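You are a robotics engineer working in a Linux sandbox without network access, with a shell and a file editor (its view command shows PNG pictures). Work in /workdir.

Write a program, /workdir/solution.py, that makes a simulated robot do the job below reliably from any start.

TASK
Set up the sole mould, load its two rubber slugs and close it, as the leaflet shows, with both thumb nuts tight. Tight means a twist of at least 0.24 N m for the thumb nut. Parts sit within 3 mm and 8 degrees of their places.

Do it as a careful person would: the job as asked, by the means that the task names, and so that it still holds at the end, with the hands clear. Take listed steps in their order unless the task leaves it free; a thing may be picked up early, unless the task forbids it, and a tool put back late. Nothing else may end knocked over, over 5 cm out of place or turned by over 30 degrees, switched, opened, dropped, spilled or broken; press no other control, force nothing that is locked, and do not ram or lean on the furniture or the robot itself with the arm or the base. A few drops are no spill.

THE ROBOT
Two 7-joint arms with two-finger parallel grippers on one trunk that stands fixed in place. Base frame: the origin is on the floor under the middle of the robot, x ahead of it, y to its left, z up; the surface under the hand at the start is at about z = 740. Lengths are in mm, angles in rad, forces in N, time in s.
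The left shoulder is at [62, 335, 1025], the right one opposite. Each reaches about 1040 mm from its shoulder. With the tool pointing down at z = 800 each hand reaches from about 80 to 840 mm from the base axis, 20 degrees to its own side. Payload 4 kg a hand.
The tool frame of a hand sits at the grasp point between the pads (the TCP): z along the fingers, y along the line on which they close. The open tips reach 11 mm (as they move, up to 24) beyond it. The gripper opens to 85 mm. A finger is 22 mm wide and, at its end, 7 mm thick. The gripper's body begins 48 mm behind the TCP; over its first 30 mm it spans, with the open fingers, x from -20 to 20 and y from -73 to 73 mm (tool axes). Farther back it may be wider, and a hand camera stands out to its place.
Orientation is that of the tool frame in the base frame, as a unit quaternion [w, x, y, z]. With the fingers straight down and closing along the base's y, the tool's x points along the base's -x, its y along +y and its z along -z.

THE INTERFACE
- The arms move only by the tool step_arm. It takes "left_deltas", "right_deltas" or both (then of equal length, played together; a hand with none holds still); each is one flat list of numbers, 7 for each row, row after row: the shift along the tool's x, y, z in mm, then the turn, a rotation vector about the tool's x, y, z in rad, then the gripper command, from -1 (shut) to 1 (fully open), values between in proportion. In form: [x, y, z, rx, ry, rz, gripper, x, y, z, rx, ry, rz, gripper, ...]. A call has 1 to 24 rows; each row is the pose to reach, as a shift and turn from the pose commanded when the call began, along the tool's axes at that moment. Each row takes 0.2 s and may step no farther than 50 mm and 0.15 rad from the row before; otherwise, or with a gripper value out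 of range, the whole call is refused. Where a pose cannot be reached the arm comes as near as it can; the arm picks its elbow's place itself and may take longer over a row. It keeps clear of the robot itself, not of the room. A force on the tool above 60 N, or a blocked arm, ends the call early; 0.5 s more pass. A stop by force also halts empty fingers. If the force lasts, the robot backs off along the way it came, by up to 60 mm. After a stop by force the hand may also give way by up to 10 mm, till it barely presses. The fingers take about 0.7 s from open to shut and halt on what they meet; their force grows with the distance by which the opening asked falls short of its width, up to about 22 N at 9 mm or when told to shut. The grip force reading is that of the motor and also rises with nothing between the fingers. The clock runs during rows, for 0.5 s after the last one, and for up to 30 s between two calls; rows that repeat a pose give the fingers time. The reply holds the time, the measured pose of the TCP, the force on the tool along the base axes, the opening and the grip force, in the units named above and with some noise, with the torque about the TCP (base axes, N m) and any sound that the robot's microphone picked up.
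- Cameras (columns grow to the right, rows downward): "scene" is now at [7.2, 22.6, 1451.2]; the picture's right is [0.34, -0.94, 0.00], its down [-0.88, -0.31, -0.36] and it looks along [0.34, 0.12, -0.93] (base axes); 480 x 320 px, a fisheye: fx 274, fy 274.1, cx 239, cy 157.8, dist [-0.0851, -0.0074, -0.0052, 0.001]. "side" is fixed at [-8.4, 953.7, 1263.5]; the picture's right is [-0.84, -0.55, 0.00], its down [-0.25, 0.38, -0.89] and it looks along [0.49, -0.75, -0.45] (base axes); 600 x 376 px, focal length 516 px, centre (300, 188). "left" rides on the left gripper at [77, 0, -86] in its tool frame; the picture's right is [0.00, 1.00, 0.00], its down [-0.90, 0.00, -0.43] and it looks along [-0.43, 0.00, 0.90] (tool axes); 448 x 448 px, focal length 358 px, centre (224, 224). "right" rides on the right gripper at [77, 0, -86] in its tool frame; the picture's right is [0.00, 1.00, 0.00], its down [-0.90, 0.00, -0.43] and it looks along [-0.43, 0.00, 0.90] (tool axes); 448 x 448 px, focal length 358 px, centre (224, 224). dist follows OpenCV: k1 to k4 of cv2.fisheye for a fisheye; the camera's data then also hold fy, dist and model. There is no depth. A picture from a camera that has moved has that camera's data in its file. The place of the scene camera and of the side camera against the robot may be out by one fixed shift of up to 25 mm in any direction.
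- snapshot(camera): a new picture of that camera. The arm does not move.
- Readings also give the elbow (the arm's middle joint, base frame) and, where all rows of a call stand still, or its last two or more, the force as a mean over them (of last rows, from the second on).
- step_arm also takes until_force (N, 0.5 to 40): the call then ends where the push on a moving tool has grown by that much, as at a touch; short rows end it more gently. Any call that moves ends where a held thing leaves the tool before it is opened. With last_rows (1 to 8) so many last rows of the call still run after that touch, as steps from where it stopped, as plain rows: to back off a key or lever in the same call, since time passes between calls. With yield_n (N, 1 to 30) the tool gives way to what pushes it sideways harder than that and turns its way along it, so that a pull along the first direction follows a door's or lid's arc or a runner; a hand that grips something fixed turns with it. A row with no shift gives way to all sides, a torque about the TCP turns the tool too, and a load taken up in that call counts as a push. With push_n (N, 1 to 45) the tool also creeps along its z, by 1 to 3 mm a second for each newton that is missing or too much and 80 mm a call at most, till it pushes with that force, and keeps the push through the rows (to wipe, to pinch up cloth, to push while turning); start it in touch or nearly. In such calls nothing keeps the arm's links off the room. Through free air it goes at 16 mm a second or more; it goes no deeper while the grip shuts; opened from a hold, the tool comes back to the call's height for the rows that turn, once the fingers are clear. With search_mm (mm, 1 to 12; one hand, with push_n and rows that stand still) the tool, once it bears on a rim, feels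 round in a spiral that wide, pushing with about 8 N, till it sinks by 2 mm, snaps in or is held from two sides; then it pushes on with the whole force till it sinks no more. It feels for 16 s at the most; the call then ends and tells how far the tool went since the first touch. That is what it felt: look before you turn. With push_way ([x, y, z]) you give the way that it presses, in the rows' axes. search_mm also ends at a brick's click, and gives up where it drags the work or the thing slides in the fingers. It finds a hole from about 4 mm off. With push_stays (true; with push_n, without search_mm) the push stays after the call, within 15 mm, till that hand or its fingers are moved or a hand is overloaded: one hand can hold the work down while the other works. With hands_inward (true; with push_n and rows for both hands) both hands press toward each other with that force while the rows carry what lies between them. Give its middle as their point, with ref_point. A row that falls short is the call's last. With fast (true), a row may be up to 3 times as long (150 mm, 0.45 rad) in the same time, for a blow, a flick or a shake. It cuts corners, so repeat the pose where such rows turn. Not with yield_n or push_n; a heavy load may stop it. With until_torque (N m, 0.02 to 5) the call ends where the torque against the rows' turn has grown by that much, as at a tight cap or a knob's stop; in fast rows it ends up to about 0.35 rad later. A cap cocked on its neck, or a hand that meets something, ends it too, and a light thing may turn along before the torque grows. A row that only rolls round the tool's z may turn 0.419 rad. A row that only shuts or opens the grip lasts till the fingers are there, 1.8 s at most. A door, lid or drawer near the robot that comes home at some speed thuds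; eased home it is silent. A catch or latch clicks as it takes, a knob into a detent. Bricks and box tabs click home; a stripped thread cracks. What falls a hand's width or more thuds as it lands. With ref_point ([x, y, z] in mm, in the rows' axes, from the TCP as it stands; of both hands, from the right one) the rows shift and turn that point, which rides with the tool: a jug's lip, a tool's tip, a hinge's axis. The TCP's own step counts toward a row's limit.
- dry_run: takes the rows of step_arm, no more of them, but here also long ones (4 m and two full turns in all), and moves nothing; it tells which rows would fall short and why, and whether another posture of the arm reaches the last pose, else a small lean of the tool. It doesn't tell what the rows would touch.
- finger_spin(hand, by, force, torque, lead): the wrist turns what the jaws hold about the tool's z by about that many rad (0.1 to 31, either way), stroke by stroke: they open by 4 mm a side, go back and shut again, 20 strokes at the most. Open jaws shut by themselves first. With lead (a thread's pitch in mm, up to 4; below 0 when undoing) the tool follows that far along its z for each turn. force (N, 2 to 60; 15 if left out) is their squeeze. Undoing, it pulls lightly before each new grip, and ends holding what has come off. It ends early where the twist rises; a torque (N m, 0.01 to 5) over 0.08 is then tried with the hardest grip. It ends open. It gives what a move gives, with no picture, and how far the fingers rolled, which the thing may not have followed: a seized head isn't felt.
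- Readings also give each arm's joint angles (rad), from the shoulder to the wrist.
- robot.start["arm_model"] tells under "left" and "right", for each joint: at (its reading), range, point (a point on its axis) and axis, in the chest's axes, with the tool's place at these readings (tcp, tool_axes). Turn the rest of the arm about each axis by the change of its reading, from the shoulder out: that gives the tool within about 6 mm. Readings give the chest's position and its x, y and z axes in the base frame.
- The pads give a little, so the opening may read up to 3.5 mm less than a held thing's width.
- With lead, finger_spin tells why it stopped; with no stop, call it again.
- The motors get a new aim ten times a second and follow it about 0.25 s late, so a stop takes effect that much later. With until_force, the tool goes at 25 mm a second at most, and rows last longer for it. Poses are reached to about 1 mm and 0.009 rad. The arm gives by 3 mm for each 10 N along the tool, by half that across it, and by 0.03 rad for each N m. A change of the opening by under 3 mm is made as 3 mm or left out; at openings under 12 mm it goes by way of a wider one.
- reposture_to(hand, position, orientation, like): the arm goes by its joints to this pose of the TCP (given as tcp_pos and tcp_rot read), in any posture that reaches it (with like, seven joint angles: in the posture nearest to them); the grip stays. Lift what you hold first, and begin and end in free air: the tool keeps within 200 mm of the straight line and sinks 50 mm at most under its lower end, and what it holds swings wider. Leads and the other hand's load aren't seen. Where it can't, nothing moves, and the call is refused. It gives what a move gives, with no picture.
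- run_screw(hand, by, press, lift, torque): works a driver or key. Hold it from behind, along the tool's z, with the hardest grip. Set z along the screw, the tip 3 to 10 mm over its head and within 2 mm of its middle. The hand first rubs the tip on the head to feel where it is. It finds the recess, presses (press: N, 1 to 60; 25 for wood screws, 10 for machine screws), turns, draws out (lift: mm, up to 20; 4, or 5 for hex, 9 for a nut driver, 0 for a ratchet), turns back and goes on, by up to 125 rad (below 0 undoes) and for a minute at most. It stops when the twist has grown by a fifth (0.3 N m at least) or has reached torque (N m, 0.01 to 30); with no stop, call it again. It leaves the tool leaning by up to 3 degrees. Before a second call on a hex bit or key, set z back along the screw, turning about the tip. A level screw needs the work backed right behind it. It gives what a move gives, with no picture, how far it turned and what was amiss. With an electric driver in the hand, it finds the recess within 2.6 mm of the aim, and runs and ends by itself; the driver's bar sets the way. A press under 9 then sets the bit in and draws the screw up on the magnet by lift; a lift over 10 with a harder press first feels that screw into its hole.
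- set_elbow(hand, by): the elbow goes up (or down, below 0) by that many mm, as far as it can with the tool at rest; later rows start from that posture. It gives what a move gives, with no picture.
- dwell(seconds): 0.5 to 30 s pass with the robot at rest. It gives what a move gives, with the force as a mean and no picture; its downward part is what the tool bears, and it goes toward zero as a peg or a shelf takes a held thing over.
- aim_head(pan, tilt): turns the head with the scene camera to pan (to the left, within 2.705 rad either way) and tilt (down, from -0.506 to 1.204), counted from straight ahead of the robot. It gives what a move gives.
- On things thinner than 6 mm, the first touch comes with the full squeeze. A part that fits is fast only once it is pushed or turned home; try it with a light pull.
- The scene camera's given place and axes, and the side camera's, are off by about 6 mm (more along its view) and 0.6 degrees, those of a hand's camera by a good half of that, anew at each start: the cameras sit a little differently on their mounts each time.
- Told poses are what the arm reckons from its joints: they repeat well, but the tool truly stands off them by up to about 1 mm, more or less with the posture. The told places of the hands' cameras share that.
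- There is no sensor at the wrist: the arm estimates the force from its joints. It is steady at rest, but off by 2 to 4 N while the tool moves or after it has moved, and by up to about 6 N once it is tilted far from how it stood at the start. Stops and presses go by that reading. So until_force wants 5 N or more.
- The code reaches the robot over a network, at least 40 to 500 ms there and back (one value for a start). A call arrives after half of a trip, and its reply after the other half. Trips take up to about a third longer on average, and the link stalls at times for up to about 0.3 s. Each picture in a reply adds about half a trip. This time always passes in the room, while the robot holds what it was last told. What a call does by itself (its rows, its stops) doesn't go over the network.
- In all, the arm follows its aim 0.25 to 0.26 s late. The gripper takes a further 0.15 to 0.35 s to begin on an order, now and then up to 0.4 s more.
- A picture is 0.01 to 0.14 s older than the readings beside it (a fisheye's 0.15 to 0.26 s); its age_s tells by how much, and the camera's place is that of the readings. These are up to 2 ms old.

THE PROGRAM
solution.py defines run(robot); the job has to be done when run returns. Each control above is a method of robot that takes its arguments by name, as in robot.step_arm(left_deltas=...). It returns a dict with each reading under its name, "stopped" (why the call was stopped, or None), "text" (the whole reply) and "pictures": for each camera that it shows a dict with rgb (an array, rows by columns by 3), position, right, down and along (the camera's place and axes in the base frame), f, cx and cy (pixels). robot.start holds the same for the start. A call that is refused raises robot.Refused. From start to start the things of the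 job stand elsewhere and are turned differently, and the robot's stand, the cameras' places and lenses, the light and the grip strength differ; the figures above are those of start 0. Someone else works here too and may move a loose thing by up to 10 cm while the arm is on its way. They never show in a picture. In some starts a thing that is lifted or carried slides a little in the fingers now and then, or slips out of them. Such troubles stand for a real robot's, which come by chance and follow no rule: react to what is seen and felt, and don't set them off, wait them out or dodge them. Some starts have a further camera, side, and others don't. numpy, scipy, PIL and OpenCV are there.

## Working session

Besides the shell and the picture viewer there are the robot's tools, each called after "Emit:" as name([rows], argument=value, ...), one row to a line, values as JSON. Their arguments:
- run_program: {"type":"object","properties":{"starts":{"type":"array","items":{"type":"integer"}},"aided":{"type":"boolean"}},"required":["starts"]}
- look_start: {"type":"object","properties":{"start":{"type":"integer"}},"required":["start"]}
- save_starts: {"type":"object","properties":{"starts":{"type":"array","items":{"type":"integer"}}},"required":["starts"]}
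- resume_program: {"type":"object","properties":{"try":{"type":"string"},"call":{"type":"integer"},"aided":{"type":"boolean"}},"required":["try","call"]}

Start 0 reads:
time_s: 0.0
left_tcp_pos: [568.6, 410.2, 1004.3]
left_tcp_rot: [0.0, 0.0, 1.0, 0.0]
left_contact_force: [0.0, 0.0, 0.0]
left_wrist_torque: [0.0, 0.0, 0.0]
left_gripper_width: 85.1
left_gripper_force: 0.0
left_joint angles: [0.428, 0.709, 1.143, 1.319, -0.635, 1.497, -2.485]
left_elbow: [317.0, 223.0, 1341.0]
right_tcp_pos: [373.1, -48.1, 1033.9]
right_tcp_rot: [0.002, 0.0, 1.0, 0.0]
right_contact_force: [0.0, 0.0, 0.0]
right_wrist_torque: [0.0, 0.0, 0.0]
right_gripper_width: 85.1
right_gripper_force: 0.1
right_joint angles: [0.602, 0.293, -0.175, 1.557, 0.054, 1.295, 2.358]
right_elbow: [161.9, -266.1, 1427.9]
chest position: [-0.1, -0.0, 1024.9]
chest axes: [[1.0, 0.0, 0.0], [0.0, 1.0, 0.0], [0.0, 0.0, 1.0]]
head pan, tilt: [0.342, 1.201]
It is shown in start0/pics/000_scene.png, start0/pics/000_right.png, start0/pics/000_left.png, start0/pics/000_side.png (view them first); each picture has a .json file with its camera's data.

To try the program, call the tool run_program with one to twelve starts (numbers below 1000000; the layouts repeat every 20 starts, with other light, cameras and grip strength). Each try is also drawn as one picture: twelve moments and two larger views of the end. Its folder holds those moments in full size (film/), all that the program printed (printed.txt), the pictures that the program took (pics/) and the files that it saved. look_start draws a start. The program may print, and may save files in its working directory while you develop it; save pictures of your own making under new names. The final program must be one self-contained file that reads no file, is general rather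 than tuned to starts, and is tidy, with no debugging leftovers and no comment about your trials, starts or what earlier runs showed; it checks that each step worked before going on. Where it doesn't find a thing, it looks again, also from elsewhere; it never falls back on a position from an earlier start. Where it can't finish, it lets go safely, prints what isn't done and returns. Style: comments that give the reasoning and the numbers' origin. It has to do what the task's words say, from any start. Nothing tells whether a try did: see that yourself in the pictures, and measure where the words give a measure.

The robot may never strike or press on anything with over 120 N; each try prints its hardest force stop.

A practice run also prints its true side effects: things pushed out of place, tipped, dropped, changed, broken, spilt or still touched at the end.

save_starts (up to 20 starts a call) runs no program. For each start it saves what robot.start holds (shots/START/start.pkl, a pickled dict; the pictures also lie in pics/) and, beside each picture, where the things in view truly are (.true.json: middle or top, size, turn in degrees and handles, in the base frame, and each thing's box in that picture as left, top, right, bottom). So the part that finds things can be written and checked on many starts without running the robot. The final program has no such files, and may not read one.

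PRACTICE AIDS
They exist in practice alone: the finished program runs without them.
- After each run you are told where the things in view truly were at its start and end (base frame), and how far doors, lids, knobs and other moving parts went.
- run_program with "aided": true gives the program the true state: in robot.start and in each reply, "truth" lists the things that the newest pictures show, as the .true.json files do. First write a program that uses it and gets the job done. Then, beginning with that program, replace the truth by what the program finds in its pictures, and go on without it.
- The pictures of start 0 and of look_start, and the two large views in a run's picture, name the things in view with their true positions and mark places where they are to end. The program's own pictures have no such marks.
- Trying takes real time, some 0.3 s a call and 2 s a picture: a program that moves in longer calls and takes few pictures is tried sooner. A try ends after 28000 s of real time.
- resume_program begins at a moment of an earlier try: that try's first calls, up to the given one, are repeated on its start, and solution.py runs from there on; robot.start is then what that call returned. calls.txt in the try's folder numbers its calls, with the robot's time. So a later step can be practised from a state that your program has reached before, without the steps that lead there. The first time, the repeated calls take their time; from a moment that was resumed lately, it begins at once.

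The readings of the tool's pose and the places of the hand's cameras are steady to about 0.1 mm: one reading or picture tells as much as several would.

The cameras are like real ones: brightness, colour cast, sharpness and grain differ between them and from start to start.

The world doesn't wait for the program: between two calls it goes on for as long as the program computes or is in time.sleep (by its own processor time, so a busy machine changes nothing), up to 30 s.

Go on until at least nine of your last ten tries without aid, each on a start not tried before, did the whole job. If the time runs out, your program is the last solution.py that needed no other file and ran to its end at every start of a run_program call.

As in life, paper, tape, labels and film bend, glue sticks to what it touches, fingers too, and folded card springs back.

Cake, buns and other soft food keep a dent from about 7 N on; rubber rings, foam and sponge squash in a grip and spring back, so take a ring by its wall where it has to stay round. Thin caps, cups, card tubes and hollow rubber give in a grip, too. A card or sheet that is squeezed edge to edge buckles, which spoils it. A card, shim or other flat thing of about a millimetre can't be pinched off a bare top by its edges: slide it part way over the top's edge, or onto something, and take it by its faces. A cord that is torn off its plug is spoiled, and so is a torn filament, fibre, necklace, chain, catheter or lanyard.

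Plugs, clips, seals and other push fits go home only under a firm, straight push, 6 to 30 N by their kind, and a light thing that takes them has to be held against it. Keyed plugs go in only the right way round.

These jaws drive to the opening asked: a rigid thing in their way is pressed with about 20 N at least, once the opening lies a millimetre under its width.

```bash
cd /workdir; ls -laR . | head -50; nproc; free -g; python3 -c "import cv2, scipy, numpy; print(cv2.__version__, scipy.__version__, numpy.__version__)"
```

```text
.:
total 16
drwxr-xr-x  4 agent agent 4096 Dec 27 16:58 .
drwxr-xr-x 22 root  root  4096 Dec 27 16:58 ..
drwxr-xr-x  2 agent agent 4096 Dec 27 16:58 pics
drwxr-xr-x  3 agent agent 4096 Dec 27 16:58 start0

./pics:
total 8
drwxr-xr-x 2 agent agent 4096 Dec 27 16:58 .
drwxr-xr-x 4 agent agent 4096 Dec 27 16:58 ..

./start0:
total 12
drwxr-xr-x 3 agent agent 4096 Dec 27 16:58 .
drwxr-xr-x 4 agent agent 4096 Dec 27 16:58 ..
drwxr-xr-x 2 agent agent 4096 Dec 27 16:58 pics

./start0/pics:
total 1092
drwxr-xr-x 2 agent agent   4096 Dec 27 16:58 .
drwxr-xr-x 3 agent agent   4096 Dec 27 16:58 ..
-rw-r--r-- 1 agent agent    193 Jan  1  1970 000_left.json
-rw-r--r-- 1 agent agent 228329 Jan  1  1970 000_left.png
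-rw-r--r-- 1 agent agent    195 Jan  1  1970 000_right.json
-rw-r--r-- 1 agent agent 315306 Jan  1  1970 000_right.png
-rw-r--r-- 1 agent agent    269 Jan  1  1970 000_scene.json
-rw-r--r-- 1 agent agent 201693 Jan  1  1970 000_scene.png
-rw-r--r-- 1 agent agent    195 Jan  1  1970 000_side.json
-rw-r--r-- 1 agent agent 340819 Jan  1  1970 000_side.png
2
               total        used        free      shared  buff/cache   available
Mem:               3           0           3           0           0           3
Swap:              0           0           0
4.12.0 1.16.1 2.3.5
```

View /workdir/start0/pics/000_scene.png

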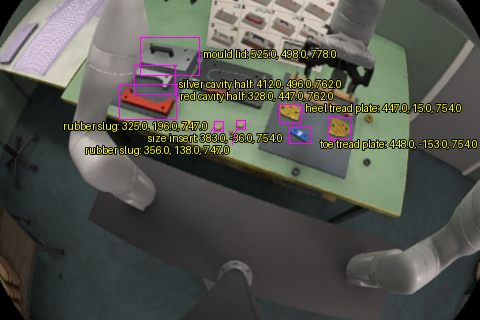

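View /workdir/start0/pics/000_right.png

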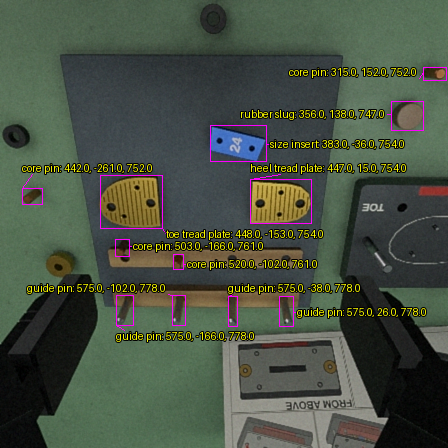

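View /workdir/start0/pics/000_left.png

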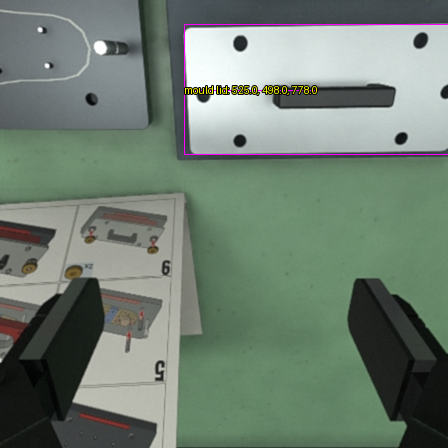

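View /workdir/start0/pics/000_side.png

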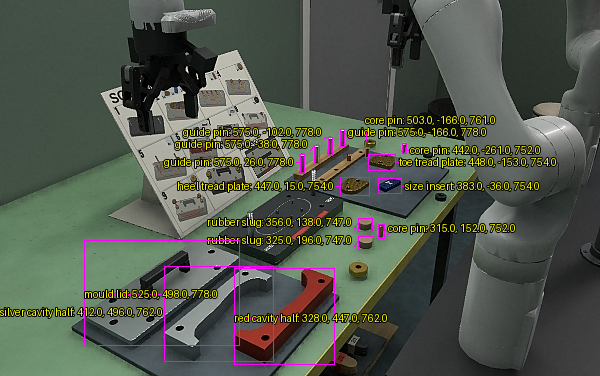

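Emit:
save_starts(starts=[0,1,2,3,4,5,6,7,8,9,10,11,12,13,14,15,16,17,18,19])

```text
shots/0: start.pkl, pics/000_scene.true.json, pics/000_right.true.json, pics/000_left.true.json, pics/000_side.true.json
shots/1: start.pkl, pics/000_scene.true.json, pics/000_right.true.json, pics/000_left.true.json, pics/000_side.true.json
shots/2: start.pkl, pics/000_scene.true.json, pics/000_right.true.json, pics/000_left.true.json, pics/000_side.true.json
shots/3: start.pkl, pics/000_scene.true.json, pics/000_right.true.json, pics/000_left.true.json, pics/000_side.true.json
shots/4: start.pkl, pics/000_scene.true.json, pics/000_right.true.json, pics/000_left.true.json, pics/000_side.true.json
shots/5: start.pkl, pics/000_scene.true.json, pics/000_right.true.json, pics/000_left.true.json, pics/000_side.true.json
shots/6: start.pkl, pics/000_scene.true.json, pics/000_right.true.json, pics/000_left.true.json, pics/000_side.true.json
shots/7: start.pkl, pics/000_scene.true.json, pics/000_right.true.json, pics/000_left.true.json, pics/000_side.true.json
shots/8: start.pkl, pics/000_scene.true.json, pics/000_right.true.json, pics/000_left.true.json, pics/000_side.true.json
shots/9: start.pkl, pics/000_scene.true.json, pics/000_right.true.json, pics/000_left.true.json, pics/000_side.true.json
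shots/10: start.pkl, pics/000_scene.true.json, pics/000_right.true.json, pics/000_left.true.json, pics/000_side.true.json
shots/11: start.pkl, pics/000_scene.true.json, pics/000_right.true.json, pics/000_left.true.json, pics/000_side.true.json
shots/12: start.pkl, pics/000_scene.true.json, pics/000_right.true.json, pics/000_left.true.json, pics/000_side.true.json
shots/13: start.pkl, pics/000_scene.true.json, pics/000_right.true.json, pics/000_left.true.json, pics/000_side.true.json
shots/14: start.pkl, pics/000_scene.true.json, pics/000_right.true.json, pics/000_left.true.json, pics/000_side.true.json
shots/15: start.pkl, pics/000_scene.true.json, pics/000_right.true.json, pics/000_left.true.json, pics/000_side.true.json
shots/16: start.pkl, pics/000_scene.true.json, pics/000_right.true.json, pics/000_left.true.json, pics/000_side.true.json
shots/17: start.pkl, pics/000_scene.true.json, pics/000_right.true.json, pics/000_left.true.json, pics/000_side.true.json
shots/18: start.pkl, pics/000_scene.true.json, pics/000_right.true.json, pics/000_left.true.json, pics/000_side.true.json
shots/19: start.pkl, pics/000_scene.true.json, pics/000_right.true.json, pics/000_left.true.json, pics/000_side.true.json
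```

Emit:
look_start(start=1)

```text
time_s: 0.0
left_tcp_pos: [490.3, 344.9, 1011.3]
left_tcp_rot: [0.0, -0.001, 1.0, 0.0]
left_contact_force: [0.0, 0.0, 0.0]
left_wrist_torque: [0.0, 0.0, 0.0]
left_gripper_width: 85.2
left_gripper_force: 0.0
left_joint angles: [0.6, 0.412, 0.927, 1.606, -0.339, 1.295, -2.765]
left_elbow: [207.0, 238.9, 1408.2]
right_tcp_pos: [455.2, -63.9, 1078.3]
right_tcp_rot: [-0.001, 0.0, 1.0, 0.0]
right_contact_force: [0.0, 0.0, 0.0]
right_wrist_torque: [0.0, 0.0, 0.0]
right_gripper_width: 85.2
right_gripper_force: 0.1
right_joint angles: [0.209, 0.473, -0.648, 1.234, 0.278, 1.524, 2.325]
right_elbow: [245.1, -297.0, 1401.0]
chest position: [0.1, -0.1, 1024.7]
chest axes: [[1.0, 0.0004, 0.0], [-0.0004, 1.0, 0.0], [0.0, 0.0, 1.0]]
head pan, tilt: [0.147, 0.831]
pictures: runs/002_start1/pics/000_scene.png, runs/002_start1/pics/000_right.png, runs/002_start1/pics/000_left.png, runs/002_start1/pics/000_side.png
```

```bash
cd /workdir; ls; ls shots/0 shots/0/pics; cat shots/0/pics/000_side.true.json; echo; cat shots/0/pics/000_right.json; echo; cat shots/0/pics/000_scene.json
```

```text
pics
runs
shots
start0
shots/0:
pics
start.pkl

shots/0/pics:
000_left.json
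000_left.png
000_left.true.json
000_right.json
000_right.png
000_right.true.json
000_scene.json
000_scene.png
000_scene.true.json
000_side.json
000_side.png
000_side.true.json
{"time_s": 0.0, "things": [{"name": "guide pin", "centre": [575.0, 26.0, 778.0], "size": [10.0, 10.0, 58.0], "yaw": -90.0, "tilt": 0, "foot_top_z": [749.0, 807.0], "box": [300, 154, 304, 173]}, {"name": "guide pin", "centre": [575.0, -38.0, 778.0], "size": [10.0, 10.0, 58.0], "yaw": -90.0, "tilt": 0, "foot_top_z": [749.0, 807.0], "box": [314, 145, 319, 163]}, {"name": "guide pin", "centre": [575.0, -102.0, 778.0], "size": [10.0, 10.0, 58.0], "yaw": -90.0, "tilt": 0, "foot_top_z": [749.0, 807.0], "box": [328, 137, 332, 155]}, {"name": "guide pin", "centre": [575.0, -166.0, 778.0], "size": [10.0, 10.0, 58.0], "yaw": -90.0, "tilt": 0, "foot_top_z": [749.0, 807.0], "box": [340, 129, 344, 146]}, {"name": "core pin", "centre": [315.0, 152.0, 752.0], "size": [10.0, 10.0, 25.0], "yaw": 12.0, "tilt": 0, "foot_top_z": [740.0, 765.0], "box": [378, 224, 384, 238]}, {"name": "core pin", "centre": [442.0, -261.0, 752.0], "size": [10.0, 10.0, 25.0], "yaw": 88.0, "tilt": 0, "foot_top_z": [740.0, 765.0], "box": [402, 143, 406, 153]}, {"name": "core pin", "centre": [520.0, -102.0, 761.0], "size": [10.0, 10.0, 25.0], "yaw": -90.0, "tilt": 0, "foot_top_z": [749.0, 774.0]}, {"name": "core pin", "centre": [503.0, -166.0, 761.0], "size": [10.0, 10.0, 25.0], "yaw": 116.0, "tilt": 0, "foot_top_z": [749.0, 774.0], "box": [365, 147, 369, 157]}, {"name": "heel tread plate", "centre": [447.0, 15.0, 754.0], "size": [65.0, 50.0, 10.0], "yaw": -90.0, "tilt": 0, "foot_top_z": [749.0, 759.0], "box": [340, 177, 369, 195]}, {"name": "size insert", "centre": [383.0, -36.0, 754.0], "size": [24.0, 56.0, 10.0], "yaw": 167.0, "tilt": 0, "foot_top_z":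 [749.0, 759.0], "box": [378, 178, 401, 193]}, {"name": "toe tread plate", "centre": [448.0, -153.0, 754.0], "size": [65.0, 59.0, 10.0], "yaw": -90.0, "tilt": 0, "foot_top_z": [749.0, 759.0], "box": [368, 154, 395, 170]}, {"name": "rubber slug", "centre": [325.0, 196.0, 747.0], "size": [27.0, 27.0, 14.0], "yaw": -110.0, "tilt": 0, "foot_top_z": [740.0, 754.0], "box": [358, 236, 373, 249]}, {"name": "rubber slug", "centre": [356.0, 138.0, 747.0], "size": [27.0, 27.0, 14.0], "yaw": -167.0, "tilt": 0, "foot_top_z": [740.0, 754.0], "box": [358, 218, 372, 231]}, {"name": "red cavity half", "centre": [328.0, 447.0, 762.0], "size": [184.0, 52.0, 26.0], "yaw": -90.0, "tilt": 0, "foot_top_z": [749.0, 775.0], "box": [234, 268, 334, 364]}, {"name": "silver cavity half", "centre": [412.0, 496.0, 762.0], "size": [184.0, 52.0, 26.0], "yaw": -89.0, "tilt": 0, "foot_top_z": [749.0, 775.0], "box": [164, 266, 273, 361]}, {"name": "mould lid", "centre": [525.0, 498.0, 778.0], "size": [240.0, 104.0, 44.0], "yaw": -89.0, "tilt": 0, "foot_top_z": [756.0, 800.0], "box": [84, 240, 239, 345]}]}
{"position": [296.4, -48.3, 1119.6], "right": [-0.0008, 1.0, -0.0008], "down": [0.9018, 0.0011, 0.4323], "along": [0.4323, -0.0003, -0.9018], "f": 357.5, "cx": 224.0, "cy": 224.0, "age_s": 0.064}
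{"position": [7.2, 22.6, 1451.2], "right": [0.3362, -0.9418, 0.0], "down": [-0.8778, -0.3134, -0.3624], "along": [0.3413, 0.1218, -0.932], "f": 274.0, "cx": 239.0, "cy": 157.8, "fy": 274.1, "dist": [-0.0851, -0.0074, -0.0052, 0.001], "model": "fisheye", "age_s": 0.209}
```

View /workdir/runs/002_start1/pics/000_scene.png

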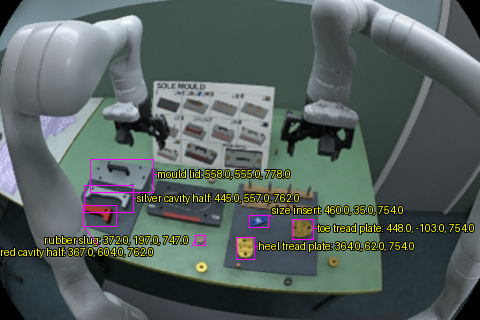

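View /workdir/runs/002_start1/pics/000_side.png

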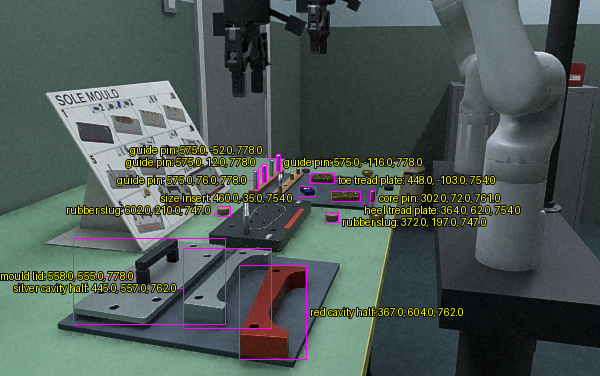

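```bash
cd /workdir; cat > lay.py <<'E'
import json,glob,pickle
for s in range(20):
    T={}
    for f in glob.glob(f'shots/{s}/pics/*.true.json'):
        for t in json.load(open(f))['things']:
            T[(t['name'],tuple(t['centre']))]=t
    st=pickle.load(open(f'shots/{s}/start.pkl','rb'))
    print('---',s, list(st['pictures'].keys()), st['left_tcp_pos'],st['right_tcp_pos'])
    for k in sorted(T):
        t=T[k]; print('  ',t['name'],t['centre'],t['size'],t['yaw'],t['tilt'],t['foot_top_z'],{a:b for a,b in t.items() if a not in('name','centre','size','yaw','tilt','foot_top_z','box')} or '')
E
python3 lay.py | head -130; python3 -c "
import pickle
st=pickle.load(open('/workdir/shots/0/start.pkl','rb'))
for k,v in st.items():
    if k!='pictures': print(k,v)
print({k:{a:(b if a!='rgb' else b.shape) for a,b in v.items()} for k,v in st['pictures'].items()})
"
```

```text
--- 0 ['scene', 'right', 'left', 'side'] [568.6, 410.2, 1004.3] [373.1, -48.1, 1033.9]
   core pin [315.0, 152.0, 752.0] [10.0, 10.0, 25.0] 12.0 0 [740.0, 765.0] 
   core pin [442.0, -261.0, 752.0] [10.0, 10.0, 25.0] 88.0 0 [740.0, 765.0] 
   core pin [503.0, -166.0, 761.0] [10.0, 10.0, 25.0] 116.0 0 [749.0, 774.0] 
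   core pin [520.0, -102.0, 761.0] [10.0, 10.0, 25.0] -90.0 0 [749.0, 774.0] 
   guide pin [575.0, -166.0, 778.0] [10.0, 10.0, 58.0] -90.0 0 [749.0, 807.0] 
   guide pin [575.0, -102.0, 778.0] [10.0, 10.0, 58.0] -90.0 0 [749.0, 807.0] 
   guide pin [575.0, -38.0, 778.0] [10.0, 10.0, 58.0] -90.0 0 [749.0, 807.0] 
   guide pin [575.0, 26.0, 778.0] [10.0, 10.0, 58.0] -90.0 0 [749.0, 807.0] 
   heel tread plate [447.0, 15.0, 754.0] [65.0, 50.0, 10.0] -90.0 0 [749.0, 759.0] 
   mould lid [525.0, 498.0, 778.0] [240.0, 104.0, 44.0] -89.0 0 [756.0, 800.0] 
   red cavity half [328.0, 447.0, 762.0] [184.0, 52.0, 26.0] -90.0 0 [749.0, 775.0] 
   rubber slug [325.0, 196.0, 747.0] [27.0, 27.0, 14.0] -110.0 0 [740.0, 754.0] 
   rubber slug [356.0, 138.0, 747.0] [27.0, 27.0, 14.0] -167.0 0 [740.0, 754.0] 
   silver cavity half [412.0, 496.0, 762.0] [184.0, 52.0, 26.0] -89.0 0 [749.0, 775.0] 
   size insert [383.0, -36.0, 754.0] [24.0, 56.0, 10.0] 167.0 0 [749.0, 759.0] 
   toe tread plate [448.0, -153.0, 754.0] [65.0, 59.0, 10.0] -90.0 0 [749.0, 759.0] 
--- 1 ['scene', 'right', 'left', 'side'] [490.3, 344.9, 1011.3] [455.2, -63.9, 1078.3]
   core pin [302.0, 72.0, 761.0] [10.0, 10.0, 25.0] -88.0 0 [749.0, 774.0] 
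   core pin [520.0, -116.0, 761.0] [10.0, 10.0, 25.0] -90.0 0 [749.0, 774.0] 
   core pin [520.0, -52.0, 761.0] [10.0, 10.0, 25.0] -90.0 0 [749.0, 774.0] 
   core pin [759.0, 0.0, 752.0] [10.0, 10.0, 25.0] 171.0 0 [740.0, 765.0] 
   guide pin [575.0, -116.0, 778.0] [10.0, 10.0, 58.0] -90.0 0 [749.0, 807.0] 
   guide pin [575.0, -52.0, 778.0] [10.0, 10.0, 58.0] -90.0 0 [749.0, 807.0] 
   guide pin [575.0, 12.0, 778.0] [10.0, 10.0, 58.0] -90.0 0 [749.0, 807.0] 
   guide pin [575.0, 76.0, 778.0] [10.0, 10.0, 58.0] -90.0 0 [749.0, 807.0] 
   heel tread plate [364.0, 62.0, 754.0] [65.0, 50.0, 10.0] 12.0 0 [749.0, 759.0] 
   mould lid [558.0, 555.0, 778.0] [240.0, 104.0, 44.0] -91.0 0 [756.0, 800.0] 
   red cavity half [367.0, 604.0, 762.0] [184.0, 52.0, 26.0] 97.0 0 [749.0, 775.0] 
   rubber slug [372.0, 197.0, 747.0] [27.0, 27.0, 14.0] -1.0 0 [740.0, 754.0] 
   rubber slug [602.0, 210.0, 747.0] [27.0, 27.0, 14.0] -8.0 0 [740.0, 754.0] 
   silver cavity half [445.0, 557.0, 762.0] [184.0, 52.0, 26.0] -91.0 0 [749.0, 775.0] 
   size insert [460.0, 35.0, 754.0] [24.0, 56.0, 10.0] 30.0 0 [749.0, 759.0] 
   toe tread plate [448.0, -103.0, 754.0] [65.0, 59.0, 10.0] -90.0 0 [749.0, 759.0] 
--- 2 ['scene', 'right', 'left', 'side'] [491.8, 506.0, 989.2] [376.2, 0.0, 1035.5]
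   core pin [227.0, 29.0, 752.0] [10.0, 10.0, 25.0] 92.0 0 [740.0, 765.0] 
   core pin [470.0, -166.0, 761.0] [10.0, 10.0, 25.0] -90.0 0 [749.0, 774.0] 
   core pin [470.0, -102.0, 761.0] [10.0, 10.0, 25.0] -90.0 0 [749.0, 774.0] 
   core pin [534.0, 150.0, 752.0] [10.0, 10.0, 25.0] -76.0 0 [740.0, 765.0] 
   guide pin [525.0, -166.0, 778.0] [10.0, 10.0, 58.0] -90.0 0 [749.0, 807.0] 
   guide pin [525.0, -102.0, 778.0] [10.0, 10.0, 58.0] -90.0 0 [749.0, 807.0] 
   guide pin [525.0, -38.0, 778.0] [10.0, 10.0, 58.0] -90.0 0 [749.0, 807.0] 
   guide pin [525.0, 26.0, 778.0] [10.0, 10.0, 58.0] -90.0 0 [749.0, 807.0] 
   heel tread plate [397.0, 15.0, 754.0] [65.0, 50.0, 10.0] -90.0 0 [749.0, 759.0] 
   mould lid [494.0, 586.0, 777.0] [240.0, 104.0, 44.0] -87.0 6 [742.0, 812.0] 
   red cavity half [274.0, 406.0, 762.0] [184.0, 52.0, 26.0] -100.0 0 [749.0, 775.0] 
   rubber slug [261.0, 223.0, 747.0] [27.0, 27.0, 14.0] -23.0 0 [740.0, 754.0] 
   rubber slug [311.0, 180.0, 747.0] [27.0, 27.0, 14.0] -85.0 0 [740.0, 754.0] 
   silver cavity half [362.0, 512.0, 762.0] [184.0, 52.0, 26.0] -92.0 0 [749.0, 775.0] 
   size insert [398.0, -67.0, 754.0] [24.0, 56.0, 10.0] -90.0 0 [749.0, 759.0] 
   toe tread plate [398.0, -153.0, 754.0] [65.0, 59.0, 10.0] -90.0 0 [749.0, 759.0] 
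--- 3 ['scene', 'right', 'left', 'side'] [446.4, 111.0, 1076.8] [499.4, -301.4, 1041.1]
   core pin [499.0, -291.0, 761.0] [10.0, 10.0, 25.0] -47.0 0 [749.0, 774.0] 
   core pin [520.0, -379.0, 752.0] [10.0, 10.0, 25.0] -150.0 0 [740.0, 765.0] 
   core pin [520.0, -316.0, 761.0] [10.0, 10.0, 25.0] -90.0 0 [749.0, 774.0] 
   core pin [588.0, 36.0, 752.0] [10.0, 10.0, 25.0] -86.0 0 [740.0, 765.0] 
   guide pin [575.0, -316.0, 778.0] [10.0, 10.0, 58.0] -90.0 0 [749.0, 807.0] 
   guide pin [575.0, -252.0, 778.0] [10.0, 10.0, 58.0] -90.0 0 [749.0, 807.0] 
   guide pin [575.0, -188.0, 778.0] [10.0, 10.0, 58.0] -90.0 0 [749.0, 807.0] 
   guide pin [575.0, -124.0, 778.0] [10.0, 10.0, 58.0] -90.0 0 [749.0, 807.0] 
   heel tread plate [447.0, -135.0, 754.0] [65.0, 50.0, 10.0] -90.0 0 [749.0, 759.0] 
   mould lid [556.0, 430.0, 777.0] [240.0, 104.0, 44.0] -116.0 6 [741.0, 813.0] 
   red cavity half [324.0, 357.0, 762.0] [184.0, 52.0, 26.0] -91.0 0 [749.0, 775.0] 
   rubber slug [328.0, -271.0, 756.0] [27.0, 27.0, 14.0] -23.0 0 [749.0, 763.0] 
   rubber slug [588.0, -23.0, 747.0] [27.0, 27.0, 14.0] -168.0 0 [740.0, 754.0] 
   silver cavity half [409.0, 355.0, 762.0] [184.0, 52.0, 26.0] -91.0 0 [749.0, 775.0] 
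   size insert [448.0, -217.0, 754.0] [24.0, 56.0, 10.0] -90.0 0 [749.0, 759.0] 
   toe tread plate [448.0, -303.0, 754.0] [65.0, 59.0, 10.0] -90.0 0 [749.0, 759.0] 
--- 4 ['scene', 'right', 'left', 'side'] [520.3, 155.9, 990.6] [497.5, -315.3, 1045.1]
   core pin [376.0, -287.0, 761.0] [10.0, 10.0, 25.0] -96.0 0 [749.0, 774.0] 
   core pin [520.0, -266.0, 761.0] [10.0, 10.0, 25.0] -90.0 0 [749.0, 774.0] 
   core pin [540.0, -202.0, 761.0] [10.0, 10.0, 25.0] -94.0 0 [749.0, 774.0] 
   core pin [761.0, -279.0, 752.0] [10.0, 10.0, 25.0] -151.0 0 [740.0, 765.0] 
   guide pin [575.0, -266.0, 778.0] [10.0, 10.0, 58.0] -90.0 0 [749.0, 807.0] 
   guide pin [575.0, -202.0, 778.0] [10.0, 10.0, 58.0] -90.0 0 [749.0, 807.0] 
   guide pin [575.0, -138.0, 778.0] [10.0, 10.0, 58.0] -90.0 0 [749.0, 807.0] 
   guide pin [575.0, -74.0, 778.0] [10.0, 10.0, 58.0] -90.0 0 [749.0, 807.0] 
   heel tread plate [346.0, 168.0, 745.0] [65.0, 50.0, 10.0] -76.0 0 [740.0, 750.0] 
   mould lid [543.0, 399.0, 778.0] [240.0, 104.0, 44.0] -89.0 0 [756.0, 800.0] 
   red cavity half [353.0, 484.0, 762.0] [184.0, 52.0, 26.0] -91.0 0 [749.0, 775.0] 
   rubber slug [291.0, 52.0, 747.0] [27.0, 27.0, 14.0] 130.0 0 [740.0, 754.0] 
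   rubber slug [360.0, -217.0, 756.0] [27.0, 27.0, 14.0] -150.0 0 [749.0, 763.0] 
   silver cavity half [430.0, 396.0, 762.0] [184.0, 52.0, 26.0] -89.0 0 [749.0, 775.0] 
   size insert [435.0, -108.0, 754.0] [24.0, 56.0, 10.0] 47.0 0 [749.0, 759.0] 
   toe tread plate [448.0, -253.0, 754.0] [65.0, 59.0, 10.0] -90.0 0 [749.0, 759.0] 
--- 5 ['scene', 'right', 'left', 'side'] [518.8, 161.2, 990.7] [458.5, -292.7, 1079.1]
   core pin [275.0, -182.0, 761.0] [10.0, 10.0, 25.0] 170.0 0 [749.0, 774.0] 
   core pin [451.0, -321.0, 761.0] [10.0, 10.0, 25.0] 167.0 0 [749.0, 774.0] 
   core pin [490.0, -303.0, 761.0] [10.0, 10.0, 25.0] 34.0 0 [749.0, 774.0] 
   core pin [540.0, -26.0, 752.0] [10.0, 10.0, 25.0] -114.0 0 [740.0, 765.0] 
   guide pin [525.0, -316.0, 778.0] [10.0, 10.0, 58.0] -90.0 0 [749.0, 807.0] 
   guide pin [525.0, -252.0, 778.0] [10.0, 10.0, 58.0] -90.0 0 [749.0, 807.0] 
   guide pin [525.0, -188.0, 778.0] [10.0, 10.0, 58.0] -90.0 0 [749.0, 807.0] 
   guide pin [525.0, -124.0, 778.0] [10.0, 10.0, 58.0] -90.0 0 [749.0, 807.0] 
   heel tread plate [297.0, 158.0, 745.0] [65.0, 50.0, 10.0] 47.0 0 [740.0, 750.0] 
   mould lid [488.0, 360.0, 778.0] [240.0, 104.0, 44.0] -90.0 0 [756.0, 800.0] 
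   red cavity half [273.0, 317.0, 762.0] [184.0, 52.0, 26.0] 80.0 0 [749.0, 775.0] 
   rubber slug [257.0, -265.0, 756.0] [27.0, 27.0, 14.0] 53.0 0 [749.0, 763.0] 
   rubber slug [534.0, 70.0, 747.0] [27.0, 27.0, 14.0] -1.0 0 [740.0, 754.0] 
   silver cavity half [375.0, 360.0, 762.0] [184.0, 52.0, 26.0] -90.0 0 [749.0, 775.0] 
   size insert [398.0, -217.0, 754.0] [24.0, 56.0, 10.0] -90.0 0 [749.0, 759.0] 
   toe tread plate [371.0, -296.0, 754.0] [65.0, 59.0, 10.0] -33.0 0 [749.0, 759.0] 
--- 6 ['scene', 'right', 'left', 'side'] [500.0, 213.3, 1056.8] [520.9, -154.4, 1016.3]
   core pin [362.0, -18.0, 761.0] [10.0, 10.0, 25.0] -16.0 0 [749.0, 774.0] 
   core pin [520.0, -116.0, 761.0] [10.0, 10.0, 25.0] -90.0 0 [749.0, 774.0] 
   core pin [520.0, -52.0, 761.0] [10.0, 10.0, 25.0] -90.0 0 [749.0, 774.0] 
   core pin [697.0, -207.0, 752.0] [10.0, 10.0, 25.0] -120.0 0 [740.0, 765.0] 
   guide pin [575.0, -116.0, 778.0] [10.0, 10.0, 58.0] -90.0 0 [749.0, 807.0] 
   guide pin [575.0, -52.0, 778.0] [10.0, 10.0, 58.0] -90.0 0 [749.0, 807.0] 
   guide pin [575.0, 12.0, 778.0] [10.0, 10.0, 58.0] -90.0 0 [749.0, 807.0] 
   guide pin [575.0, 76.0, 778.0] [10.0, 10.0, 58.0] -90.0 0 [749.0, 807.0] 
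   heel tread plate [725.0, -95.0, 745.0] [65.0, 50.0, 10.0] -95.0 0 [740.0, 750.0] 
   mould lid [590.0, 611.0, 776.0] [240.0, 104.0, 44.0] 90.0 12 [742.0, 810.0] 
   red cavity half [356.0, 539.0, 762.0] [184.0, 52.0, 26.0] -87.0 0 [749.0, 775.0] 
   rubber slug [351.0, 297.0, 747.0] [27.0, 27.0, 14.0] -46.0 0 [740.0, 754.0] 
   rubber slug [478.0, -208.0, 747.0] [27.0, 27.0, 14.0] -43.0 0 [740.0, 754.0] 
   silver cavity half [439.0, 559.0, 762.0] [184.0, 52.0, 26.0] -86.0 0 [749.0, 775.0] 
   size insert [468.0, -20.0, 754.0] [24.0, 56.0, 10.0] -66.0 0 [749.0, 759.0] 
   toe tread plate [448.0, -103.0, 754.0] [65.0, 59.0, 10.0] -90.0 0 [749.0, 759.0] 
--- 7 ['scene', 'right', 'left', 'side'] [469.8, 273.8, 1045.0] [443.1, -121.3, 1065.5]
   core pin [438.0, 123.0, 752.0] [10.0, 10.0, 25.0] 150.0 0 [740.0, 765.0] 
   core pin [570.0, -216.0, 761.0] [10.0, 10.0, 25.0] -90.0 0 [749.0, 774.0] 
   core pin [570.0, -152.0, 761.0] [10.0, 10.0, 25.0] -90.0 0 [749.0, 774.0] 
   core pin [651.0, 167.0, 752.0] [10.0, 10.0, 25.0] -38.0 0 [740.0, 765.0] 
   guide pin [625.0, -216.0, 778.0] [10.0, 10.0, 58.0] -90.0 0 [749.0, 807.0] 
   guide pin [625.0, -152.0, 778.0] [10.0, 10.0, 58.0] -90.0 0 [749.0, 807.0] 
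   guide pin [625.0, -88.0, 778.0] [10.0, 10.0, 58.0] -90.0 0 [749.0, 807.0] 
   guide pin [625.0, -24.0, 778.0] [10.0, 10.0, 58.0] -90.0 0 [749.0, 807.0] 
   heel tread plate [415.0, -81.0, 754.0] [65.0, 50.0, 10.0] 111.0 0 [749.0, 759.0] 
   mould lid [648.0, 503.0, 775.0] [240.0, 104.0, 44.0] -2.0 6 [740.0, 810.0] 
stopped None
text time_s: 0.0
left_tcp_pos: [568.6, 410.2, 1004.3]
left_tcp_rot: [0.0, 0.0, 1.0, 0.0]
left_contact_force: [0.0, 0.0, 0.0]
left_wrist_torque: [0.0, 0.0, 0.0]
left_gripper_width: 85.1
left_gripper_force: 0.0
left_joint angles: [0.428, 0.709, 1.143, 1.319, -0.635, 1.497, -2.485]
left_elbow: [317.0, 223.0, 1341.0]
right_tcp_pos: [373.1, -48.1, 1033.9]
right_tcp_rot: [0.002, 0.0, 1.0, 0.0]
right_contact_force: [0.0, 0.0, 0.0]
right_wrist_torque: [0.0, 0.0, 0.0]
right_gripper_width: 85.1
right_gripper_force: 0.1
right_joint angles: [0.602, 0.293, -0.175, 1.557, 0.054, 1.295, 2.358]
right_elbow: [161.9, -266.1, 1427.9]
chest position: [-0.1, -0.0, 1024.9]
chest axes: [[1.0, 0.0, 0.0], [0.0, 1.0, 0.0], [0.0, 0.0, 1.0]]
head pan, tilt: [0.342, 1.201]
time_s 0.0
left_tcp_pos [568.6, 410.2, 1004.3]
left_tcp_rot [0.0, 0.0, 1.0, 0.0]
left_contact_force [0.0, 0.0, 0.0]
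left_wrist_torque [0.0, 0.0, 0.0]
left_gripper_width 85.1
left_gripper_force 0.0
left_joint angles [0.428, 0.709, 1.143, 1.319, -0.635, 1.497, -2.485]
left_elbow [317.0, 223.0, 1341.0]
right_tcp_pos [373.1, -48.1, 1033.9]
right_tcp_rot [0.002, 0.0, 1.0, 0.0]
right_contact_force [0.0, 0.0, 0.0]
right_wrist_torque [0.0, 0.0, 0.0]
right_gripper_width 85.1
right_gripper_force 0.1
right_joint angles [0.602, 0.293, -0.175, 1.557, 0.054, 1.295, 2.358]
right_elbow [161.9, -266.1, 1427.9]
chest position [-0.1, -0.0, 1024.9]
chest axes [[1.0, 0.0, 0.0], [0.0, 1.0, 0.0], [0.0, 0.0, 1.0]]
head pan, tilt [0.342, 1.201]
arm_model {'left': {'at': [0.42743, 0.7086, 1.14319, 1.31947, -0.63547, 1.49714, -2.48517], 'range': [[-3.05433, 3.05433], [-2.19911, 2.19911], [-3.05433, 3.05433], [0.03491, 2.53073], [-3.05433, 3.05433], [-2.04204, 2.04204], [-3.05433, 3.05433]], 'point': [[60.0, 330.0, -128.4], [62.2, 334.9, 0.0], [189.5, 284.0, 159.7], [317.0, 223.0, 315.7], [484.6, 345.6, 296.8], [568.4, 409.9, 289.1], [568.6, 409.9, 121.6]], 'axis': [[0.0, 0.0, -1.0], [0.4145, 0.9101, 0.0], [0.5922, -0.2697, 0.7593], [-0.4569, 0.6638, 0.5922], [0.7901, 0.6086, -0.0726], [-0.6102, 0.7922, 0.0003], [0.0006, 0.0009, -1.0]], 'slides': [False, False, False, False, False, False, False], 'tcp': [568.7, 410.1, -20.4], 'tool_axes': [[-1.0, 0.0001, -0.0006], [0.0001, 1.0, 0.0009], [0.0006, 0.0009, -1.0]]}, 'right': {'at': [0.60231, 0.29252, -0.17401, 1.55614, 0.05445, 1.29591, 2.35794], 'range': [[-3.05433, 3.05433], [-2.19911, 2.19911], [-3.05433, 3.05433], [0.03491, 2.53073], [-3.05433, 3.05433], [-2.04204, 2.04204], [-3.05433, 3.05433]], 'point': [[60.0, -330.0, -128.4], [63.0, -334.4, 0.0], [116.7, -305.3, 201.4], [162.2, -266.3, 403.2], [300.0, -120.2, 347.2], [372.2, -48.1, 318.6], [372.5, -48.1, 151.2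]], 'axis': [[0.0, 0.0, 1.0], [-0.5666, 0.824, 0.0], [-0.2377, -0.1634, -0.9575], [-0.6946, 0.7176, 0.0499], [-0.6824, -0.6793, 0.2701], [-0.706, 0.7082, -0.0024], [-0.0027, 0.0007, 1.0]], 'slides': [False, False, False, False, False, False, False], 'tcp': [372.9, -48.2, 9.1], 'tool_axes': [[-1.0, -0.0002, -0.0027], [-0.0002, 1.0, -0.0007], [0.0027, -0.0007, -1.0]]}}
{'scene': {'position': array([   7.2,   22.6, 1451.2]), 'right': array([ 0.3362, -0.9418,  0.    ]), 'down': array([-0.8778, -0.3134, -0.3624]), 'along': array([ 0.3413,  0.1218, -0.932 ]), 'f': 274.0, 'cx': 239.0, 'cy': 157.8, 'fy': 274.1, 'dist': array([-0.0851, -0.0074, -0.0052,  0.001 ]), 'model': 'fisheye', 'age_s': 0.209, 'rgb': (320, 480, 3)}, 'right': {'position': array([ 296.4,  -48.3, 1119.6]), 'right': array([-8.e-04,  1.e+00, -8.e-04]), 'down': array([0.9018, 0.0011, 0.4323]), 'along': array([ 4.323e-01, -3.000e-04, -9.018e-01]), 'f': 357.5, 'cx': 224.0, 'cy': 224.0, 'age_s': 0.064, 'rgb': (448, 448, 3)}, 'left': {'position': array([ 493.3,  409.3, 1090.1]), 'right': array([-9.e-04,  1.e+00,  9.e-04]), 'down': array([9.027e-01, 5.000e-04, 4.303e-01]), 'along': array([ 0.4303,  0.0012, -0.9027]), 'f': 357.5, 'cx': 224.0, 'cy': 224.0, 'age_s': 0.077, 'rgb': (448, 448, 3)}, 'side': {'position': array([  -8.4,  953.7, 1263.5]), 'right': array([-0.8354, -0.5497,  0.    ]), 'down': array([-0.2472,  0.3756, -0.8932]), 'along': array([ 0.491 , -0.7462, -0.4496]), 'f': 516.5, 'cx': 300.0, 'cy': 188.0, 'age_s': 0.094, 'rgb': (376, 600, 3)}}Traceback (most recent call last):
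  File "/workdir/lay.py", line 10, in <module>
    t=T[k]; print('  ',t['name'],t['centre'],t['size'],t['yaw'],t['tilt'],t['foot_top_z'],{a:b for a,b in t.items() if a not in('name','centre','size','yaw','tilt','foot_top_z','box')} or '')
            ~~~~~^^^^^^^^^^^^^^^^^^^^^^^^^^^^^^^^^^^^^^^^^^^^^^^^^^^^^^^^^^^^^^^^^^^^^^^^^^^^^^^^^^^^^^^^^^^^^^^^^^^^^^^^^^^^^^^^^^^^^^^^^^^^^^^^^^^^^^^^^^^^^^^^^^^^^^^^^^^^^^^^^^^^^^^^^^^^^^
BrokenPipeError: [Errno 32] Broken pipe
```

```bash
cd /workdir; cat > lay.py <<'E'
import json,glob,pickle,sys
ab={'core pin':'C','guide pin':'G','heel tread plate':'heel','toe tread plate':'toe','size insert':'size','rubber slug':'S','red cavity half':'red','silver cavity half':'sil','mould lid':'lid'}
for s in map(int,sys.argv[1:]):
    T={}
    for f in glob.glob(f'shots/{s}/pics/*.true.json'):
        for t in json.load(open(f))['things']:
            T[(t['name'],tuple(t['centre']))]=t
    st=pickle.load(open(f'shots/{s}/start.pkl','rb'))
    out=[];g=0
    for k in sorted(T):
        t=T[k]; n=ab.get(t['name'],t['name']); c=[int(x) for x in t['centre']]
        if n=='G':
            g+=1
            if g>1: continue
        out.append(f"{n}({c[0]},{c[1]},{c[2]}"+('' if n in 'CGS' else f" y{int(t['yaw'])}")+(f" t{t['tilt']}" if t['tilt'] else '')+')')
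    print(s,'side' in st['pictures'],g,' '.join(out))
E
python3 lay.py $(seq 7 19)
python3 - <<'E'
import pickle,cv2,numpy as np
ims=[]
for s in range(20):
    st=pickle.load(open(f'/workdir/shots/{s}/start.pkl','rb'))
    ims.append(st['pictures']['scene']['rgb'])
M=np.vstack([np.hstack(ims[i*4:i*4+4]) for i in range(5)])
cv2.imwrite('/workdir/pics/scenes.png',M[...,::-1])
E
```

```text
7 True 4 C(438,123,752) C(570,-216,761) C(570,-152,761) C(651,167,752) G(625,-216,778) heel(415,-81,754 y111) lid(648,503,775 y-2 t6) red(345,533,761 y-87 t17) S(424,-244,756) S(764,-210,747) sil(467,489,762 y84) size(521,-128,754 y-117) toe(498,-203,754 y-90)
8 True 4 C(297,172,752) C(470,-266,761) C(470,-202,761) C(579,-296,752) G(525,-266,778) heel(299,65,745 y-152) lid(476,394,778 y-92) red(278,400,762 y-92) S(239,-8,747) S(317,220,747) sil(363,397,762 y-92) size(372,-198,754 y-107) toe(411,-288,754 y-72)
9 True 4 C(520,-166,761) C(520,-102,761) C(569,78,745 t90) C(599,188,752) G(575,-166,778) heel(312,64,754 y-114) lid(536,591,777 y-80 t6) red(324,413,762 y81) S(354,157,747) S(625,128,747) sil(425,510,762 y-90) size(461,-89,754 y-76) toe(448,-153,754 y-90)
10 True 4 C(349,90,752) C(520,-166,761) C(520,-102,761) C(608,251,752) G(575,-166,778) heel(453,45,754 y138) lid(538,510,778 y-90) red(342,421,762 y-77) S(330,179,747) S(371,49,756) sil(435,502,762 y88) size(476,-54,754 y-89) toe(448,-153,754 y-90)
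11 True 4 C(356,101,752) C(563,-244,761) C(570,-216,761) C(630,138,752) G(625,-216,778) heel(731,-190,745 y-96) lid(629,530,775 y122 t9) red(363,312,762 y-89 t5) S(343,145,747) S(420,204,747) sil(464,454,762 y-89) size(437,-77,754 y-127) toe(479,-202,754 y-172)
12 True 4 C(399,213,752) C(570,-116,761) C(570,-52,761) C(772,-131,752) G(625,-116,778) heel(362,-14,754 y-166) lid(653,616,772 y-91 t11) red(364,503,762 y-92) S(370,84,756) S(600,-225,747) sil(470,514,762 y-113) size(498,-17,754 y-90) toe(498,-103,754 y-90)
13 True 4 C(386,-217,761) C(532,-324,761) C(570,-316,761) C(638,147,752) G(625,-316,778) heel(502,-107,754 y-73) lid(589,347,778 y-90) red(348,197,761 y-87 t20) S(391,-23,747) S(640,-13,747) sil(477,347,762 y-90) size(461,-208,754 y147) toe(457,-299,754 y110)
14 True 4 C(613,-293,761) C(620,-266,761) C(707,201,752) C(708,59,752) G(675,-266,778) heel(436,34,745 y-97) lid(673,490,775 y57 t7) red(429,447,762 y94) S(440,228,747) S(713,3,747) sil(508,410,762 y-88) size(539,-171,754 y-145) toe(548,-253,754 y-90)
15 True 4 C(276,-128,745 t90) C(287,65,752) C(520,-216,761) C(520,-152,761) G(575,-216,778) heel(366,-333,745 y-146) lid(556,529,778 y93 t6) red(339,386,762 y79) S(321,-213,756) S(335,86,747) sil(453,450,762 y-88) size(448,-117,754 y-90) toe(448,-203,754 y-90)
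16 True 4 C(298,256,752) C(520,-166,761) C(520,-102,761) C(711,-157,752) G(575,-166,778) heel(319,-5,754 y71) lid(538,510,778 y-90) red(340,510,762 y-90) S(358,89,747) S(465,-263,747) sil(425,510,762 y-90) size(413,-62,754 y55) toe(448,-153,754 y-90)
17 True 4 C(357,111,761) C(509,112,761) C(520,-116,761) C(540,-90,761) G(575,-116,778) heel(320,231,745 y42) lid(623,583,775 y177 t6) red(356,418,762 y-76) S(393,199,747) S(604,175,747) sil(446,551,762 y-89) size(448,-17,754 y-90) toe(457,-101,754 y-116)
18 True 4 C(293,292,752) C(470,-166,761) C(470,-102,761) C(672,-245,752) G(525,-166,778) heel(407,-278,745 y140) lid(494,532,778 y-98) red(268,559,762 y95) S(426,2,756) S(541,-220,753 t81) sil(369,495,762 y95) size(354,-48,754 y-8) toe(398,-153,754 y-90)
19 True 4 C(361,-229,752) C(378,190,752) C(520,-166,761) C(520,-102,761) G(575,-166,778) heel(765,-77,745 y172) lid(552,515,778 y-85) red(330,576,762 y-71) S(307,225,747) S(531,-267,747) sil(440,506,762 y-85) size(448,-67,754 y-90) toe(448,-153,754 y-90)
```

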